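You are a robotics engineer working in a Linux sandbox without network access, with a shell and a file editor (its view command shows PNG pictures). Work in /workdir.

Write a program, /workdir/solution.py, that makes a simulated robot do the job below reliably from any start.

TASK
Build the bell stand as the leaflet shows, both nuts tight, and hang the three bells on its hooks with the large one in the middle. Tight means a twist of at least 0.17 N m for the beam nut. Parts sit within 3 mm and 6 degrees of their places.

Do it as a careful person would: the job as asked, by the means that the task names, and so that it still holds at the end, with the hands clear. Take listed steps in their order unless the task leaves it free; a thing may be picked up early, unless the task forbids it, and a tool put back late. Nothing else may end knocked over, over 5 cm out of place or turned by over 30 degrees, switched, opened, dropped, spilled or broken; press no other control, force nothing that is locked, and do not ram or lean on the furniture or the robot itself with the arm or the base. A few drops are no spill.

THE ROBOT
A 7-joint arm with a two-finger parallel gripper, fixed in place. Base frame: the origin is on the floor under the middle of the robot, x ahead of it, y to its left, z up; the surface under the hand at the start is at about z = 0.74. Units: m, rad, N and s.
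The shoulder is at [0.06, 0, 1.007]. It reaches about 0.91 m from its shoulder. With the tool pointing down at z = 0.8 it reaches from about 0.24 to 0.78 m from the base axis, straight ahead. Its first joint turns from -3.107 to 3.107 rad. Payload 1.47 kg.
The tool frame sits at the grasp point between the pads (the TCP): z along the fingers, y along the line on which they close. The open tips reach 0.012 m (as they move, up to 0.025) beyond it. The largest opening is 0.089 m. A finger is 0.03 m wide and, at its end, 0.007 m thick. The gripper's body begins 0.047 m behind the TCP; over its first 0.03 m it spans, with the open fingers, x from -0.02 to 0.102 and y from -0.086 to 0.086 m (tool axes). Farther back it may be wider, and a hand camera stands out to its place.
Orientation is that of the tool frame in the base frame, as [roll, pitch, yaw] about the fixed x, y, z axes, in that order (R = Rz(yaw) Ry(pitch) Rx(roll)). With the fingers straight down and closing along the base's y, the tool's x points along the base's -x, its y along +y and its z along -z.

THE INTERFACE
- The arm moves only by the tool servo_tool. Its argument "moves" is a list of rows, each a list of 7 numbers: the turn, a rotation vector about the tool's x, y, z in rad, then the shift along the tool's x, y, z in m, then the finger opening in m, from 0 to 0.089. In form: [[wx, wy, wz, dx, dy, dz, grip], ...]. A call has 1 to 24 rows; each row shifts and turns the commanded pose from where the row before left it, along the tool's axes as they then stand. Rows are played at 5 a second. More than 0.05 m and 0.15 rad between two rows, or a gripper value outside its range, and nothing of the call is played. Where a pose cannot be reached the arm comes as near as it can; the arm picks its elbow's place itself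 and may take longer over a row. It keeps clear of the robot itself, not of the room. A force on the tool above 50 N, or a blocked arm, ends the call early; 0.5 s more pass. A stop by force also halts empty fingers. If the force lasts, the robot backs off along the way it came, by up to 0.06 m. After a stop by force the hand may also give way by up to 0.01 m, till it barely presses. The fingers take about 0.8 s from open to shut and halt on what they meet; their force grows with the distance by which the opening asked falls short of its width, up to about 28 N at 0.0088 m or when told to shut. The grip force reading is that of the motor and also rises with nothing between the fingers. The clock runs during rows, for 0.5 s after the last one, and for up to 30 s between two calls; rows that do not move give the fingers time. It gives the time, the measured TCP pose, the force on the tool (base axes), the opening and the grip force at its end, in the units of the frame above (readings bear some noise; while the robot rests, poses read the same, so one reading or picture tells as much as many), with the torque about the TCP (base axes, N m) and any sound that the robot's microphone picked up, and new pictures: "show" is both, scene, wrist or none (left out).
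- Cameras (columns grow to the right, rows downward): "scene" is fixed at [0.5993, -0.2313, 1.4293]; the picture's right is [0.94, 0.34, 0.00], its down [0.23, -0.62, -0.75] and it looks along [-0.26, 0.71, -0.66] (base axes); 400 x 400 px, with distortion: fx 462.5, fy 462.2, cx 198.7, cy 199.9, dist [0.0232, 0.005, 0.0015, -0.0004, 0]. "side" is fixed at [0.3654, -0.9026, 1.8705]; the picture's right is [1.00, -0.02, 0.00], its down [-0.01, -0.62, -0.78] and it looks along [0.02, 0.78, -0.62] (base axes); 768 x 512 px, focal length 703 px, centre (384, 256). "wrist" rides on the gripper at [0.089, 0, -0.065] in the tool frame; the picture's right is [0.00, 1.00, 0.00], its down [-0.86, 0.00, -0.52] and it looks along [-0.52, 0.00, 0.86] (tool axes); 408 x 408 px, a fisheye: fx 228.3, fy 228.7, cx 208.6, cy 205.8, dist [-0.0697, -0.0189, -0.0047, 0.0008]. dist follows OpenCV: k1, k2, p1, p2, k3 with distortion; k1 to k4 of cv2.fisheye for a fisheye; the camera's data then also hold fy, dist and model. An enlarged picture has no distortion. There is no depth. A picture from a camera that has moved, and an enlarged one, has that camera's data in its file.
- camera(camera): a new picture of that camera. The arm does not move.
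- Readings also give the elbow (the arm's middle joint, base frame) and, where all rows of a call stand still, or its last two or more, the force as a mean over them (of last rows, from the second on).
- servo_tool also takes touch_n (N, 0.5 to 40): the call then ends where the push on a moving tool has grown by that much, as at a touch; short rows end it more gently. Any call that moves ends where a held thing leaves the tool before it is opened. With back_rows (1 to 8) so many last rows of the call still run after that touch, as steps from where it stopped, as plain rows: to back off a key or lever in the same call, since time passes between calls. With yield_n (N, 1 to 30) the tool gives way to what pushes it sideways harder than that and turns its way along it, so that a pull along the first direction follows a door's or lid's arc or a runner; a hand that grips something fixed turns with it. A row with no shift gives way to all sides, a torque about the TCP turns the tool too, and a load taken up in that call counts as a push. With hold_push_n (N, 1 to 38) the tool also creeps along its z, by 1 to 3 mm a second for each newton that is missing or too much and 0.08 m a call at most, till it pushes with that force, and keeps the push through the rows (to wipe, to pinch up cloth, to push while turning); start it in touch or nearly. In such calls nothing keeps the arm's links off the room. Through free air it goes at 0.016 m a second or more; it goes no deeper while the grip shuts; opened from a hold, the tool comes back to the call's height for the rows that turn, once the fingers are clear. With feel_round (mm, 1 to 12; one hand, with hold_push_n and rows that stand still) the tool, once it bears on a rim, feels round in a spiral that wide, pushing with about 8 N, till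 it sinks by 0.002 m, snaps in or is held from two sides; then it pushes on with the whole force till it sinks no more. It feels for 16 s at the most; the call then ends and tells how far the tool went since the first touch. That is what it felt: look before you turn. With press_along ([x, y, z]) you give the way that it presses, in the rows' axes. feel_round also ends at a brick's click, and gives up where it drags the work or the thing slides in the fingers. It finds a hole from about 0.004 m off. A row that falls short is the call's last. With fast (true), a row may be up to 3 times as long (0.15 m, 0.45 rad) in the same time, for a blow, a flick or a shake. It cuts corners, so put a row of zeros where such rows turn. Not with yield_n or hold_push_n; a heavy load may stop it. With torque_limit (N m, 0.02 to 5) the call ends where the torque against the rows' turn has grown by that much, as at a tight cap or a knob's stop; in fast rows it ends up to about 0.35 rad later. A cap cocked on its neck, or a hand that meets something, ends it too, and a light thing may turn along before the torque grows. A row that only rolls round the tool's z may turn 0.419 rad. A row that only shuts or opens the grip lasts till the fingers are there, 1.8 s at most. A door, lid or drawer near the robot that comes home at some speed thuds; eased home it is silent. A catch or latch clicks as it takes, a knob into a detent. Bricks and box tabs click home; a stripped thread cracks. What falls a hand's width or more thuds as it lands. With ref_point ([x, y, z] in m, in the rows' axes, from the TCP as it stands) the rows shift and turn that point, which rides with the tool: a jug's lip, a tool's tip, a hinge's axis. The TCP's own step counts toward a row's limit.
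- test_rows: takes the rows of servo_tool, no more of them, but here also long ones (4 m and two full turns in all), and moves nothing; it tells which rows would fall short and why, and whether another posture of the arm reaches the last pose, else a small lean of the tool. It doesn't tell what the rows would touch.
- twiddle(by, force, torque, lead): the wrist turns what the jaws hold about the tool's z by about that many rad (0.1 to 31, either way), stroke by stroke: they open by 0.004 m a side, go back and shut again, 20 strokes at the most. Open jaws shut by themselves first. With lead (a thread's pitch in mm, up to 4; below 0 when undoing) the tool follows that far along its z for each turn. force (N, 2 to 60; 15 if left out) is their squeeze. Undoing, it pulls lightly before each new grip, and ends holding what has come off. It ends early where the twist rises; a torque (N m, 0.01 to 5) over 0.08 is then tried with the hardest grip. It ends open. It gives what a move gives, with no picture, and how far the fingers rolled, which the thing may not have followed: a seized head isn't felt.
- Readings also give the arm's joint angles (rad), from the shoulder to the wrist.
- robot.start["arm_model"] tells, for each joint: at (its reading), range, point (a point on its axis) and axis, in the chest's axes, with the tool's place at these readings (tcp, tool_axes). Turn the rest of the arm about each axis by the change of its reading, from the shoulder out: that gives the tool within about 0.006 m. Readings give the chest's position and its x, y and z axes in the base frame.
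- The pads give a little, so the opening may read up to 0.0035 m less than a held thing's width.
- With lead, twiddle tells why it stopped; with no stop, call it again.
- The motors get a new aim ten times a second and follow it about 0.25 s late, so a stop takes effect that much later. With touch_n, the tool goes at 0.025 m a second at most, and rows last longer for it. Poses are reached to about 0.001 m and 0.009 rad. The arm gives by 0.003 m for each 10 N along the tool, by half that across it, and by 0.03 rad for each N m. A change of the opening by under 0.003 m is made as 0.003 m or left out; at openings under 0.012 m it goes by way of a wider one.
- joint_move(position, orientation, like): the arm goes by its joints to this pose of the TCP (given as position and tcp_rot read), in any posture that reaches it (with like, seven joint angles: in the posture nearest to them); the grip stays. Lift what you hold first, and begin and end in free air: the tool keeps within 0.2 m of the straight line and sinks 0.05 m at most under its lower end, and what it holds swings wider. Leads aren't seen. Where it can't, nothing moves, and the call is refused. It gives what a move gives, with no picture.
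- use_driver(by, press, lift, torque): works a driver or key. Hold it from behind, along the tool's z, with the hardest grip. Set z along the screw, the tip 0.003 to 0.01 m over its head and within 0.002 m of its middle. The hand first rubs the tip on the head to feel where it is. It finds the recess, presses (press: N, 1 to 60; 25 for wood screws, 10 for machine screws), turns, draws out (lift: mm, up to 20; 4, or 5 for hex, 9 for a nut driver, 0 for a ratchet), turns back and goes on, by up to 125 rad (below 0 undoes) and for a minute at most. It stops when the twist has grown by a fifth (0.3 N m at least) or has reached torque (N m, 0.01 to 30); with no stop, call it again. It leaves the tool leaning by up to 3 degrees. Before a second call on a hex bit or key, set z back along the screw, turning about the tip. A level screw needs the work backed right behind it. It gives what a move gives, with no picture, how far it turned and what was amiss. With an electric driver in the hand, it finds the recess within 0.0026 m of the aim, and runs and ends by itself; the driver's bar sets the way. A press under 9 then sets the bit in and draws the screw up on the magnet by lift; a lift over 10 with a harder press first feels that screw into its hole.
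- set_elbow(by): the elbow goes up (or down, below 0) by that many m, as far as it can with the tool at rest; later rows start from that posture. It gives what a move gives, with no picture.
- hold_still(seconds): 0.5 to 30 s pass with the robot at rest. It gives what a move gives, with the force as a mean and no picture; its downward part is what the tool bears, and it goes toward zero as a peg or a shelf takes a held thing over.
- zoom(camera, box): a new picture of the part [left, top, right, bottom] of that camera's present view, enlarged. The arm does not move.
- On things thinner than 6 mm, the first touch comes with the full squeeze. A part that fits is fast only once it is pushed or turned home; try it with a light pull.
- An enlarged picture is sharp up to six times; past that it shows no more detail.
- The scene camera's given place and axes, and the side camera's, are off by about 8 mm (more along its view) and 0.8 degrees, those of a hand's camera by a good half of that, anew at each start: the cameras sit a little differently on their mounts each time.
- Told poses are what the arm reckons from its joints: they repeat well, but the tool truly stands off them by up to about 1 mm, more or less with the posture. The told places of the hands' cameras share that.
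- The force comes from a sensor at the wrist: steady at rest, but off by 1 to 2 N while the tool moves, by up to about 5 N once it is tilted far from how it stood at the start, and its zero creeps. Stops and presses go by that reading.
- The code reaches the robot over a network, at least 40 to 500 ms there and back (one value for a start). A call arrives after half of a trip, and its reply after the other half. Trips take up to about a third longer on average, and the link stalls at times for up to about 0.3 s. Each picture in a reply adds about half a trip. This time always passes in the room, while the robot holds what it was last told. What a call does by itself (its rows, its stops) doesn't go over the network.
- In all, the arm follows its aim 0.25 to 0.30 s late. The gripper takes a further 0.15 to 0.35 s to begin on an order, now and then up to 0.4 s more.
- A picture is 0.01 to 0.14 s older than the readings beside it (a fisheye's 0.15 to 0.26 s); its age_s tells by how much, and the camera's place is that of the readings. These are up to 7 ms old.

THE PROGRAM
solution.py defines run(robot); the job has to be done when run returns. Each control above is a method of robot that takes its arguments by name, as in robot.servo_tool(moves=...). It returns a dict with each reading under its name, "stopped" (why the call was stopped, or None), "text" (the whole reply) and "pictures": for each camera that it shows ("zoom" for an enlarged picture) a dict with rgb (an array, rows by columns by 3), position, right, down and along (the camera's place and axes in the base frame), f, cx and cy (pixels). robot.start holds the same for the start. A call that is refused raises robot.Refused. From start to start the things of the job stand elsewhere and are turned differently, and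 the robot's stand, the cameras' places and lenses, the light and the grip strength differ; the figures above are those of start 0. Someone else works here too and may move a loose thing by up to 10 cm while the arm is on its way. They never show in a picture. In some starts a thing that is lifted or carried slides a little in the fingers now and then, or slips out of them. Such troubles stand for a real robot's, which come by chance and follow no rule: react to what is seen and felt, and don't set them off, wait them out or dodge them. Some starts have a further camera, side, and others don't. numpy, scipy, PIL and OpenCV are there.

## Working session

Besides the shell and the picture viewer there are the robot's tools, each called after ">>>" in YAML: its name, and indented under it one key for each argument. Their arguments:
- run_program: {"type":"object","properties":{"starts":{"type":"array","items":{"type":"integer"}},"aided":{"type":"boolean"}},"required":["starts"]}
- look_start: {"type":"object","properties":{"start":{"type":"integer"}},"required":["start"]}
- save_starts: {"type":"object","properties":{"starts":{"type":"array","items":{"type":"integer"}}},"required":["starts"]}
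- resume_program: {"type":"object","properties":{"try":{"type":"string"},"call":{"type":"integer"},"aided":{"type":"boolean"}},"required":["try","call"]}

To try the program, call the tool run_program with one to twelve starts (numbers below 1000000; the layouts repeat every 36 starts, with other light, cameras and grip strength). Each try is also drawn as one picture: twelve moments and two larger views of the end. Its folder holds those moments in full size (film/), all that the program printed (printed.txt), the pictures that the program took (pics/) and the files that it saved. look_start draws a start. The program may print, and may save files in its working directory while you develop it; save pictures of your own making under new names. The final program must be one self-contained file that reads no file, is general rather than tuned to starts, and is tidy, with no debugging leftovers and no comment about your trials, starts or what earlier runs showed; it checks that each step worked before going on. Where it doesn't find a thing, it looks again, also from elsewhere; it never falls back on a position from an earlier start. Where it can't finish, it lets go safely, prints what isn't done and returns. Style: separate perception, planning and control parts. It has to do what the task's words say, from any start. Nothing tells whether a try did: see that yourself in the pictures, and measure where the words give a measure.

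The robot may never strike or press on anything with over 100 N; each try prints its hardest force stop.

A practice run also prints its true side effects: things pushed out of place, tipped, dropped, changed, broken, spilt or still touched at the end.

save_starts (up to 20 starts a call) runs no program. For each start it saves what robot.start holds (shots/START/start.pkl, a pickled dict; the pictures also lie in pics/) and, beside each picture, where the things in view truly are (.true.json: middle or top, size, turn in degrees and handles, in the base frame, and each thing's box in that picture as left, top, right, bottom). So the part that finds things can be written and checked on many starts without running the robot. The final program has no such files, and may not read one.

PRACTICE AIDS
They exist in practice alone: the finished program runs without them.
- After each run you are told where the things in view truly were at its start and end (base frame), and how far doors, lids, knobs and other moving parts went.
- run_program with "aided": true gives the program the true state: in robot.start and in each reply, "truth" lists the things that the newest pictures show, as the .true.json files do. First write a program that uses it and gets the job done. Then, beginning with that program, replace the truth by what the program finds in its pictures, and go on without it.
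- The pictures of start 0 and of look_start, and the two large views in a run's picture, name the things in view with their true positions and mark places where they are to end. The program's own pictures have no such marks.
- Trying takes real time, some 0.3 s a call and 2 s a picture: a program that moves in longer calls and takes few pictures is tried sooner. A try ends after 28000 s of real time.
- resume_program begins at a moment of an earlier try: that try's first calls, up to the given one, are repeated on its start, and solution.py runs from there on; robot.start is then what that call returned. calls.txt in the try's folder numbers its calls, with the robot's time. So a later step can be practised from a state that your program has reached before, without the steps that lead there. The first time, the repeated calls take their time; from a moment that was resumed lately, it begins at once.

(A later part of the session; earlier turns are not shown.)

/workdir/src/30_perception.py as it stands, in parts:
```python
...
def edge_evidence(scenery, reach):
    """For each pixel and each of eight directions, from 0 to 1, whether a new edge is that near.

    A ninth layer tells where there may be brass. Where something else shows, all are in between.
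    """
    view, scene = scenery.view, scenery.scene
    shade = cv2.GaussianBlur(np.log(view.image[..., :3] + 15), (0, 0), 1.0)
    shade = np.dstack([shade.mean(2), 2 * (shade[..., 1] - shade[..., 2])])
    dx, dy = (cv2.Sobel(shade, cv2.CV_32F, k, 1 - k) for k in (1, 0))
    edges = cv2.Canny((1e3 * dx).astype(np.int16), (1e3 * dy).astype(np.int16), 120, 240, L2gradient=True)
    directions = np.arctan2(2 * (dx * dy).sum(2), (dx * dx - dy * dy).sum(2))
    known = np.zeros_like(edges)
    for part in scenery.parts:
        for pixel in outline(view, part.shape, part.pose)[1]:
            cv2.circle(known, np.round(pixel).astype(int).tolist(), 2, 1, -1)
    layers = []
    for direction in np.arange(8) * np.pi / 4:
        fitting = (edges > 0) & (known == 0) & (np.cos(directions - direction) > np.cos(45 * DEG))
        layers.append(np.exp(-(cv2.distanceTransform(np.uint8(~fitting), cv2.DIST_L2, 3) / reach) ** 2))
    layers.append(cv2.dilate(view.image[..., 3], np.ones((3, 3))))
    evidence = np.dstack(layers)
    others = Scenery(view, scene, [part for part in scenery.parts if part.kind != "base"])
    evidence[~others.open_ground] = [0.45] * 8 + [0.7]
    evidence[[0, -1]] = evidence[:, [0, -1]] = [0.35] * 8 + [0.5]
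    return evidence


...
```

```bash
cd /workdir && cat src/90_dev.py exp/drops.py tools/hunt.py tools/load.py tools/lg.sh tools/build.py
```

```text
# ---------------------------------------------------------------- development only
import os, pickle, time, traceback, glob
np.set_printoptions(suppress=True, linewidth=200, precision=4)
class DEV: fits=[]; calls=0; truth={}; job=None; n=0; log=None; clock=0; pics=0
def dlog(*a):
    DEV.log.write(f'[{DEV.calls} {DEV.clock:.0f}s] '+' '.join(str(x) for x in a)+'\n'); DEV.log.flush()
class Spy:
    def __init__(s, robot): s.r=robot; s.start=robot.start; s.Refused=robot.Refused
    def __getattr__(s, name):
        def f(**k):
            DEV.calls+=1
            try: r=getattr(s.r,name)(**k)
            except s.r.Refused as e: dlog('REFUSED',name,e); raise
            for t in r.get('truth') or []: DEV.truth.setdefault(t['name'],[]); 
            if r.get('truth'): DEV.last=r['truth']
            if 'position' in r:
                DEV.clock=r['clock']
                extra=[l for l in r['text'].split('\n') if l.split(':')[0] not in ('clock','position','tcp_rot','contact_force','torque','gripper_width','grasp_force','joint angles','elbow','chest position','chest axes','mean force',"joints allow a turn about the tool's z of",'truth')]
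                if name!='hold_still' or extra or DEV.job.scene.held:
                    dlog(' ',name,len(k.get('moves',[])) or '',{a:b for a,b in k.items() if a not in ('moves','position','orientation','like')} or '',r['position'],'F',r.get('mean force',r['contact_force']),'T',r['torque'],'w',r['gripper_width'],r['grasp_force'],'q',np.round(r['joint angles'],2).tolist() if name=='joint_move' or abs(r['joint angles'][2])>.3 else '',' | '.join(extra)[:400])
            else: DEV.pics+=1; DEV.pic=list(r['pictures'].values())[0] if r.get('pictures') else None
            return r
        return f
NAMES={'bell stand base':'base','hook beam':'beam','brass pillar':'pillar','beam nut':'nut'}
def versus(kind,pose):
    c=apply(pose,SHAPES[kind].centre-(kind=='base')*.006*Z); ts=[t for t in getattr(DEV,'last',[]) if NAMES.get(t['name'],t['name'])==kind]
    me=f"{c.round(4).tolist()} yaw {np.degrees(azimuth(pose[:3,0] if pose[2,2]>.7 else pose[:3,2])):.1f} tilt {np.degrees(np.arccos(min(1,pose[2,2]))):.1f}"
    if not ts: return me
    t=min(ts,key=lambda t:np.linalg.norm(t['centre']-c)); return me+f" ERR {((c-t['centre'])*1e3).round(1).tolist()} true yaw {t['yaw']} tilt {t['tilt']}"
def dsave(tag,view,parts,matches=()):
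    im=view.image[...,2::-1].clip(0,255).astype(np.uint8).copy()
    for p in parts:
        for u in outline(view,p.shape,p.pose)[1]: im[min(int(u[1]+.5),im.shape[0]-1),min(int(u[0]+.5),im.shape[1]-1)]=(255,160,0) if matches else (0,255,0)
    for m in matches:
        for u,o,w in zip(m.pixels-m.offsets[:,None]*m.normals,m.offsets/np.maximum(m.tolerance,1e-6),m.weights):
            im[int(u[1]+.5),int(u[0]+.5)]=(0,255,0) if abs(o)<1 and w>.08 else (0,0,255)
    cv2.putText(im,f'{DEV.calls} {tag}',(3,14),0,.5,(0,255,255)); cv2.imwrite(f'dbg/{DEV.calls:04d}_{tag.replace(" ","")}.jpg',im,[1,93])
def state(job):
    sc=job.scene
    return dict(parts=[(p.kind,p.pose,tuple(p.seat) if p.seat else None) for p in sc.parts],tight=[p.tight for p in sc.parts],move=job.move and (tuple(job.move.grasp),job.move.goal,job.move.seat and tuple(job.move.seat)),way_out=job.way_out,last_seen=job.last_seen,held=sc.parts.index(sc.held) if sc.held in sc.parts else None,grip=sc.grip,table=sc.table,leaflet=sc.leaflet,wall=sc.wall,ground=None if sc.ground is None else sc.ground.__dict__,error=job.eyes.camera.error.copy(),tint=job.eyes.camera.tint,aim=job.hand.aim,opening=job.hand.opening,calls=DEV.calls,position=job.hand.reading['position'],clock=DEV.clock,joints=job.hand.joints,width=job.hand.width)
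def restore(scene,camera,s):
    scene.parts=[Part(k,p) for k,p,_ in s['parts']]
    for p,x in zip(scene.parts,s['parts']): p.seat=Seat(*x[2]) if x[2] else None
    for p,t in zip(scene.parts,s.get('tight',[])): p.tight=t
    scene.held=None if s['held'] is None else scene.parts[s['held']]
    scene.grip,scene.table,scene.leaflet,scene.wall=s['grip'],s['table'],s['leaflet'],s['wall']
    if s['ground']: scene.ground=Solid.__new__(Solid); scene.ground.__dict__.update(s['ground'])
    camera.error,camera.tint=s['error'],s['tint']
def patch(owner,name):
    def deco(f):
        g=globals()[name] if owner is None else getattr(owner,name)
        h=lambda *a,**k:f(g,*a,**k)
        if owner is None: globals()[name]=h
        else: setattr(owner,name,h)
    return deco
def install():
    @patch(Eyes,'view')
    def _(g,self,*a,**k):
        v=g(self,*a,**k); DEV.view=v
        if v is not None: pickle.dump((DEV.pic,v.opening,state(DEV.job),getattr(DEV,'last',None)),open(f'dbg/{DEV.calls:04d}.pkl','wb'))
        return v
    @patch(None,'fit_pose')
    def _(g,sc,shape,prior,search):
        DEV.fit=g(sc,shape,prior,search); DEV.fits.append(DEV.fit); return DEV.fit
    @patch(None,'identify')
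    def _(g,sc,point,kinds,*a):
        p=g(sc,point,kinds,*a); dsave('id '+(p.kind if p else 'none'),sc.view,[p] if p else [])
        dlog('identify',point.round(3),p and (p.kind,versus(p.kind,p.pose),np.round(support([match_edges(sc,p.shape,p.pose,3)]),2))); return p
    @patch(Eyes,'fit')
    def _(g,self,part,*a,**k):
        was=part.pose; DEV.fits=[]; r=g(self,part,*a,**k)
        if DEV.view is not None:
            pose,m=next((f for f in DEV.fits if f[0] is r),DEV.fits[0]); dsave('fit '+part.kind+(' BAD' if r is None else ''),DEV.view,[Part(part.kind,pose,part.shape)],m)
            if part is self.scene.held: was=DEV.view.tool@self.scene.grip; d=DEV.view.tool[:3,:3].T
            else: d=np.eye(3)
            dlog('fit',part.kind,'held' if part is self.scene.held else '','BAD' if r is None else '',np.round(support(m),2),[round(float(support(f[1])[0]),2) for f in DEV.fits] if len(DEV.fits)>1 else '','moved',(d@(pose[:3,3]-was[:3,3])*1e3).round(1),np.degrees(d@turn_between(was,pose)).round(1),versus(part.kind,pose))
        return r
    @patch(Eyes,'scan')
    def _(g,self,*a,**k):
        was=list(self.scene.parts); views=[]; ov=self.view
        self.view=lambda *a,**k:(views.append(ov(*a,**k)),views[-1])[1]
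        t=time.process_time(); r=g(self,*a,**k); del self.view
        dsave('scan',views[0],self.scene.parts); dlog('scan gone',[(p.kind,p.centre.round(3)) for p in was if p not in self.scene.parts],'missing',self.scene.missing(),f'{time.process_time()-t:.1f}s'); return r
    @patch(Eyes,'calibrate')
    def _(g,self,views):
        r=g(self,views); b=self.scene.first('base')
        for k,v in enumerate(views): dsave(f'cal{k}',v,[b],[match_edges(Scenery(v,self.scene,[]),b.shape,b.pose,3)])
        dlog('calibrated',r,(self.camera.error*1e3).round(1),self.scene.table,versus('base',b.pose),[np.round(support([match_edges(Scenery(v,self.scene,[]),b.shape,b.pose,3)])[0],2).item() for v in views]); return r
    @patch(Planner,'next_move')
    def _(g,self,*a):
        t=time.process_time(); part,m=g(self,*a); lean=lambda t:round(np.degrees(np.arctan2(t[2,0],-t[2,2])))
        dlog('PLAN',part.kind,part.centre.round(3),'drag' if m.grasp.drag else '','lean',lean(part.pose@inverse(m.grasp.grip)),'->',m.seat.name if m.seat else m.goal[:3,3].round(3),'lean',lean(m.goal@inverse(m.grasp.grip)),f'cost {m.cost:.1f} {time.process_time()-t:.1f}s'); return part,m
    @patch(Job,'step')
    def _(g,self):
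        seats=self.scene.open_seats(); pickle.dump(state(self),open(f'dbg/state_{DEV.calls:04d}.pkl','wb')); dlog('STEP','held' if self.scene.held else '',[s.name for s in seats])
        if STOP and seats and seats[0].kind==STOP: raise SystemExit
        return g(self)
    @patch(Planner,'onward')
    def _(g,self,*a):
        t=time.process_time(); m=g(self,*a); dlog('ONWARD',m.seat.name if m.seat else m.goal[:3,3].round(3),f'cost {m.cost:.1f} {time.process_time()-t:.1f}s'); return m
    @patch(Planner,'low_way')
    def _(g,self,a,*k):
        t=time.process_time(); r=g(self,a,*k); sc=self.scene
        dlog('LOW',r and [round((Part(sc.held.kind,x@sc.grip).points[:,2].min()-sc.table)*100) for x in r],f'{time.process_time()-t:.1f}s'); return r
    @patch(Job,'short_of_goal')
    def _(g,self):
        r=g(self); dlog('short',round(r*1e3,1)); return r
    @patch(Trouble,'__init__')
    def _(g,self,*a): dlog('raise',*a); g(self,*a)
def run(robot):
    global MOST_SETBACKS; MOST_SETBACKS=8
    os.makedirs('dbg',exist_ok=True); DEV.log=open('log.txt','w'); install(); spy=Spy(robot)
    if RESUME:
        now=robot.start; spy.start=pickle.load(open(f'/workdir/runs/{RESUME[0]}/dbg/start.pkl','rb')); DEV.calls=RESUME[1]
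    pickle.dump(spy.start,open('dbg/start.pkl','wb')); job=DEV.job=Job(spy)
    if RESUME:
        s=pickle.load(open(f'/workdir/runs/{RESUME[0]}/dbg/state_{RESUME[1]:04d}.pkl','rb')); restore(job.scene,job.eyes.camera,s)
        job.hand.reading=robot.hold_still(seconds=0.5); DEV.calls+=1; job.hand.aim,job.hand.opening=s['aim'],s['opening']; job.way_out=s.get('way_out',[]); job.last_seen=s.get('last_seen')
        if m:=s.get('move'): job.move=Move(Grasp(*m[0]),m[1],m[2] and Seat(*m[2]),0)
    try: (EXPERIMENT or Job.run)(job)
    except SystemExit: pass
    except Exception: print(traceback.format_exc()[-700:])
    pickle.dump(state(job),open(f'dbg/state_{DEV.calls:04d}.pkl','wb')); dlog('END',f'cpu {time.process_time():.0f}s pics {DEV.pics}')
# practice: open the fingers on purpose somewhere on the high part of a carry, to exercise the recovery
DROP_P=float(os.environ.get('DROP_P',0.6)); DROP_KINDS=('pillar','beam','nut','small bell','large bell'); SKIP_TIGHT=True; SHOOT=True
def EXPERIMENT(job):
    global MOST_SETBACKS; MOST_SETBACKS=25
    rng=np.random.default_rng(int(abs(job.hand.pose[:3,3]).sum()*1e4)+DROP_SEED); sc=job.scene; hand=job.hand; done={}
    if SKIP_TIGHT:
        @patch(Job,'tighten')
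        def _(g,self,nut): nut.tight=True
    fails=[]
    @patch(Job,'come_to')
    def _(g,self,seats):
        try: r=g(self,seats); fails.clear(); return r
        except Trouble as e:
            fails.append(1)
            if len(fails)>1: print('GIVE UP',e); raise SystemExit
            raise
    @patch(Job,'travel')
    def _(g,self,tool,opening=None):
        p=sc.held
        if p and self.move.seat and p.kind in DROP_KINDS and done.get(p.kind,0)<2 and rng.random()<DROP_P and (w:=self.planner.low_way(hand.aim,tool,round(hand.width,3))):
            w=list(straight_way([hand.aim]+w,0.02,0.12))[1:]+[tool]; hs=[Part(p.kind,x@sc.grip).points[:,2].min()-sc.table for x in w]
            high=[k for k,h in enumerate(hs) if h>.05]
            if not high: return g(self,tool,opening)
            k=max(rng.choice(high)-2,1); done[p.kind]=done.get(p.kind,0)+1
            hand.go(w[:k]); hand.opening=min(hand.width+.025,OPEN); hand.line(w[k:k+3]); hand.call('hold_still',seconds=3.0); hand.fingers(0.0)
            b=sc.first('base').pose; at=apply(inverse(b),Part(p.kind,hand.pose@sc.grip).centre); p.pose=hand.pose@sc.grip
            if not hand.empty: return g(self,tool,opening)
            self.recover(); known=[q.centre for q in sc.parts if q.kind==p.kind]; t=None
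            for _ in self.looks_at(apply(b,at*(1,1,0)),3,.35):
                self.eyes.view(); t=next((t for t in DEV.last if NAMES.get(t['name'],t['name'])==p.kind and all(np.linalg.norm(c-t['centre'])>.012 for c in known)),None)
                if t: break
            end=t and apply(inverse(b),np.array(t['centre']))
            print(f"[{DEV.calls}] {p.kind} from {(at*1e3).round().astype(int).tolist()} to",t and ((end*1e3).round().astype(int).tolist(),t['tilt']))
            if t and SHOOT and t['centre'][2]>.7 and abs(end[0])<.18 and abs(end[1])<.10:
                for _ in self.looks_at(np.array(t['centre']),4,.25):
                    self.eyes.view(); self.eyes.view(np.array([t['centre']]),.09 if p.kind in('pillar','beam') else .06); dlog('SHOT',p.kind,t['centre'],t['tilt'])
            raise Trouble('x')
        return g(self,tool,opening)
    import builtins; globals()['print']=lambda *a: None if a[0].startswith('Setback: x') else builtins.print(*a)
    Job.run(job)
DROP_SEED=0
# offline test of the multi-view search on SHOT pictures: hunt.py RUN...
exec(open('/workdir/tools/load.py').read())
import re
ims=[]
for run in [f.split('/')[-1] for pat in sys.argv[1:] for f in sorted(glob.glob('/workdir/runs/'+pat))]:
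    groups={}
    for l in open(f'/workdir/runs/{run}/log.txt'):
        if m:=re.match(r'\[(\d+) .*SHOT ([a-z ]+) (\[.*\]) (\d+)',l): groups.setdefault((m[2],m[3],m[4]),[]).append(int(m[1]))
    for (kind,c,tilt),calls in groups.items():
        c=np.array(eval(c)); data=[at(run,k) for k in calls]; sc=data[-1][2]; part=Part(kind,np.eye(4))
        others=[p for p in sc.parts if not(p.kind==kind and np.linalg.norm(p.centre-c)<.015)]
        sy=[Scenery(d[3],sc,others) for d in data]; t=time.time()
        poses=sweep(sy,part.shape,sc.landing_spots(kind,c+[.01,-.01,0],0.13)); t1=time.time()-t
        each=[free_fit(sy,part,[p]) for p in poses]; s,pose=max(each,key=lambda e:e[0])
        err=lambda p:np.linalg.norm(apply(p,part.shape.centre)-c)*1e3
        print(run,calls[0],kind,tilt,f'{t1:.0f}+{time.time()-t-t1:.0f}s','best',round(s,2),pose is not None and (round(err(pose),1).item(),round(np.degrees(np.arccos(pose[2,2])))),'right ranks',[k for k,e in enumerate(each) if e[1] is not None and err(e[1])<3 and e[0]>s-.05],'best wrong',round(max([e[0] for e in each if e[1] is not None and err(e[1])>4]+[0]),2),flush=True)
        ims.append(overlay(sy[0].view,[Part(kind,pose)] if pose is not None else []))
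        if os.environ.get('EV'): e=edge_evidence(sy[0],1.0); ims.append((np.dstack([e[...,:8].max(2)]*2+[e[...,8]])*255).astype(np.uint8))
sheet(ims,6,size=250)
import glob, pickle, sys, os, time, json
for f in sorted(glob.glob('/workdir/src/[1-8]*.py')): exec(compile(open(f).read(),f,'exec'))
np.set_printoptions(suppress=True,linewidth=200,precision=4)
def overlay(view,parts,colour=(0,255,0),im=None):
    if im is None: im=view.image[...,2::-1].clip(0,255).astype(np.uint8).copy()
    for p in parts:
        for u in outline(view,p.shape,p.pose)[1]: im[int(u[1]+.5),int(u[0]+.5)]=colour
    return im
def sheet(ims,cols,path='/workdir/tmp/a.png',size=None):
    if size: ims=[cv2.resize(i,(size,int(size*i.shape[0]/i.shape[1])),interpolation=cv2.INTER_AREA) for i in ims]
    h=max(i.shape[0] for i in ims); w=max(i.shape[1] for i in ims)
    ims=[np.pad(i,((0,h-i.shape[0]),(0,w-i.shape[1]),(0,0))) for i in ims]; ims+=[ims[0]*0]*(-len(ims)%cols)
    cv2.imwrite(path,np.vstack([np.hstack(ims[i:i+cols]) for i in range(0,len(ims),cols)]))
def restore(s,start):
    sc=Scene(); cam=HandCamera(start)
    sc.parts=[Part(k,p) for k,p,_ in s['parts']]
    for p,x in zip(sc.parts,s['parts']): p.seat=Seat(*x[2]) if x[2] else None
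    sc.held=None if s['held'] is None else sc.parts[s['held']]
    sc.grip,sc.table,sc.leaflet,sc.wall=s['grip'],s['table'],s['leaflet'],s['wall']
    if s['ground']: sc.ground=Solid.__new__(Solid); sc.ground.__dict__.update(s['ground'])
    cam.error,cam.tint=s['error'],s['tint']
    return sc,cam
def at(run,call):
    d=f'/workdir/runs/{run}/dbg/'; start=pickle.load(open(d+'start.pkl','rb'))
    f=d+f'{call:04d}.pkl'
    if os.path.exists(f):
        pic,op,s,*rest=pickle.load(open(f,'rb')); sc,cam=restore(s,start); v=View(pic,cam,op); v.truth=rest[0] if rest else None
    else: s=pickle.load(open(d+f'state_{call:04d}.pkl','rb')); sc,cam=restore(s,start); v=None
    return start,s,sc,v
#!/bin/bash
# lg.sh RUN FROM TO [width] : log lines by call number
awk -v a=$2 -v b=$3 '{n=substr($1,2)+0; if(n>=a&&n<=b) print}' /workdir/runs/$1/log.txt | grep -v "hold_still  {'seconds': 0.5} .*q  $" | sed -E 's/ +/ /g; s/the force on the tool changed by as much as was asked.*/TOUCH/; s/, /,/g' | cut -c1-${4:-200}
import glob,sys,os
# build.py [dev] [resume=RUN:CALL] [stop=KIND] [exp=FILE]
a=dict((x.split('=')+[1])[:2] for x in sys.argv[1:])
s='\n\n'.join(open(f).read() for f in sorted(glob.glob('/workdir/src/[1-8]*.py')))
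if a:
    r=a.get('resume'); s+=f"\nRESUME={(r.split(':')[0],int(r.split(':')[1])) if r else None}\nSTOP={a.get('stop')!r}\nEXPERIMENT=None\n"+open('/workdir/src/90_dev.py').read()
    if 'exp' in a: s+=open(a['exp']).read()
compile(s,'solution.py','exec'); open('/workdir/solution.py','w').write(s); print(len(s.split('\n')),'lines')
```

```bash
cd /workdir && export OPENBLAS_NUM_THREADS=1 && python3 - <<'E'
import re
p='src/30_perception.py'; s=open(p).read()
s=s.replace("shade = np.dstack([shade.mean(2), 2 * (shade[..., 1] - shade[..., 2])])","shade = np.dstack([shade.mean(2), *(1.5 * (shade[..., k] - shade[..., 2]) for k in (0, 1))])")
open(p,'w').write(s)
E
time EV=1 python3 tools/hunt.py '020*'
```

```text
020_start10 116 pillar 0 3+3s best 0.82 (0.4, 0) right ranks [0, 6, 8] best wrong 0.5
020_start6 107 pillar 0 3+3s best 0.96 (1.2, 0) right ranks [0, 5, 9, 11] best wrong 0.44
020_start7 78 pillar 99 3+3s best 0.75 (1.3, 99) right ranks [0] best wrong 0.41
real	0m19.720s
user	0m19.404s
sys	0m0.248s
```

View /workdir/tmp/a.png

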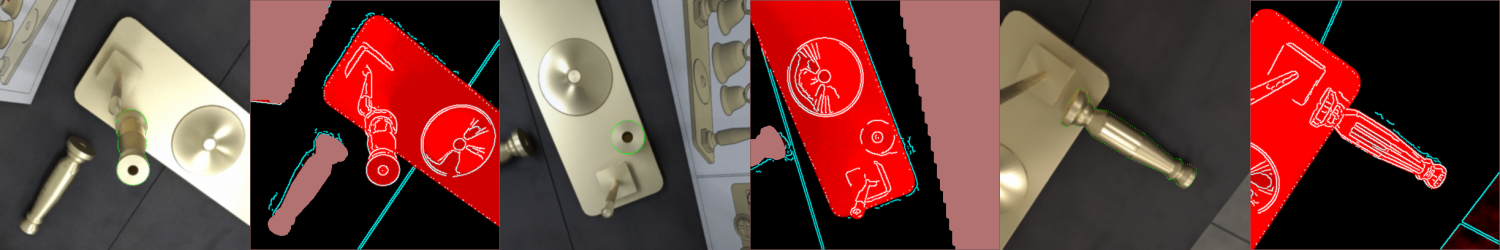

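```bash
cd /workdir && cat tools/sub.py
```

```text
def sub(p,*pairs):
    p='/workdir/src/'+p; s=open(p).read()
    for a,b in zip(pairs[::2],pairs[1::2]):
        assert s.count(a)==1,(p,a,s.count(a)); s=s.replace(a,b)
    open(p,'w').write(s)
def between(p,a,b,new):
    p='/workdir/src/'+p; s=open(p).read(); assert s.count(a)==1,(a,s.count(a)); i=s.index(a); j=s.index(b,i+1) if b else len(s)
    open(p,'w').write(s[:i]+new+s[j:])
```

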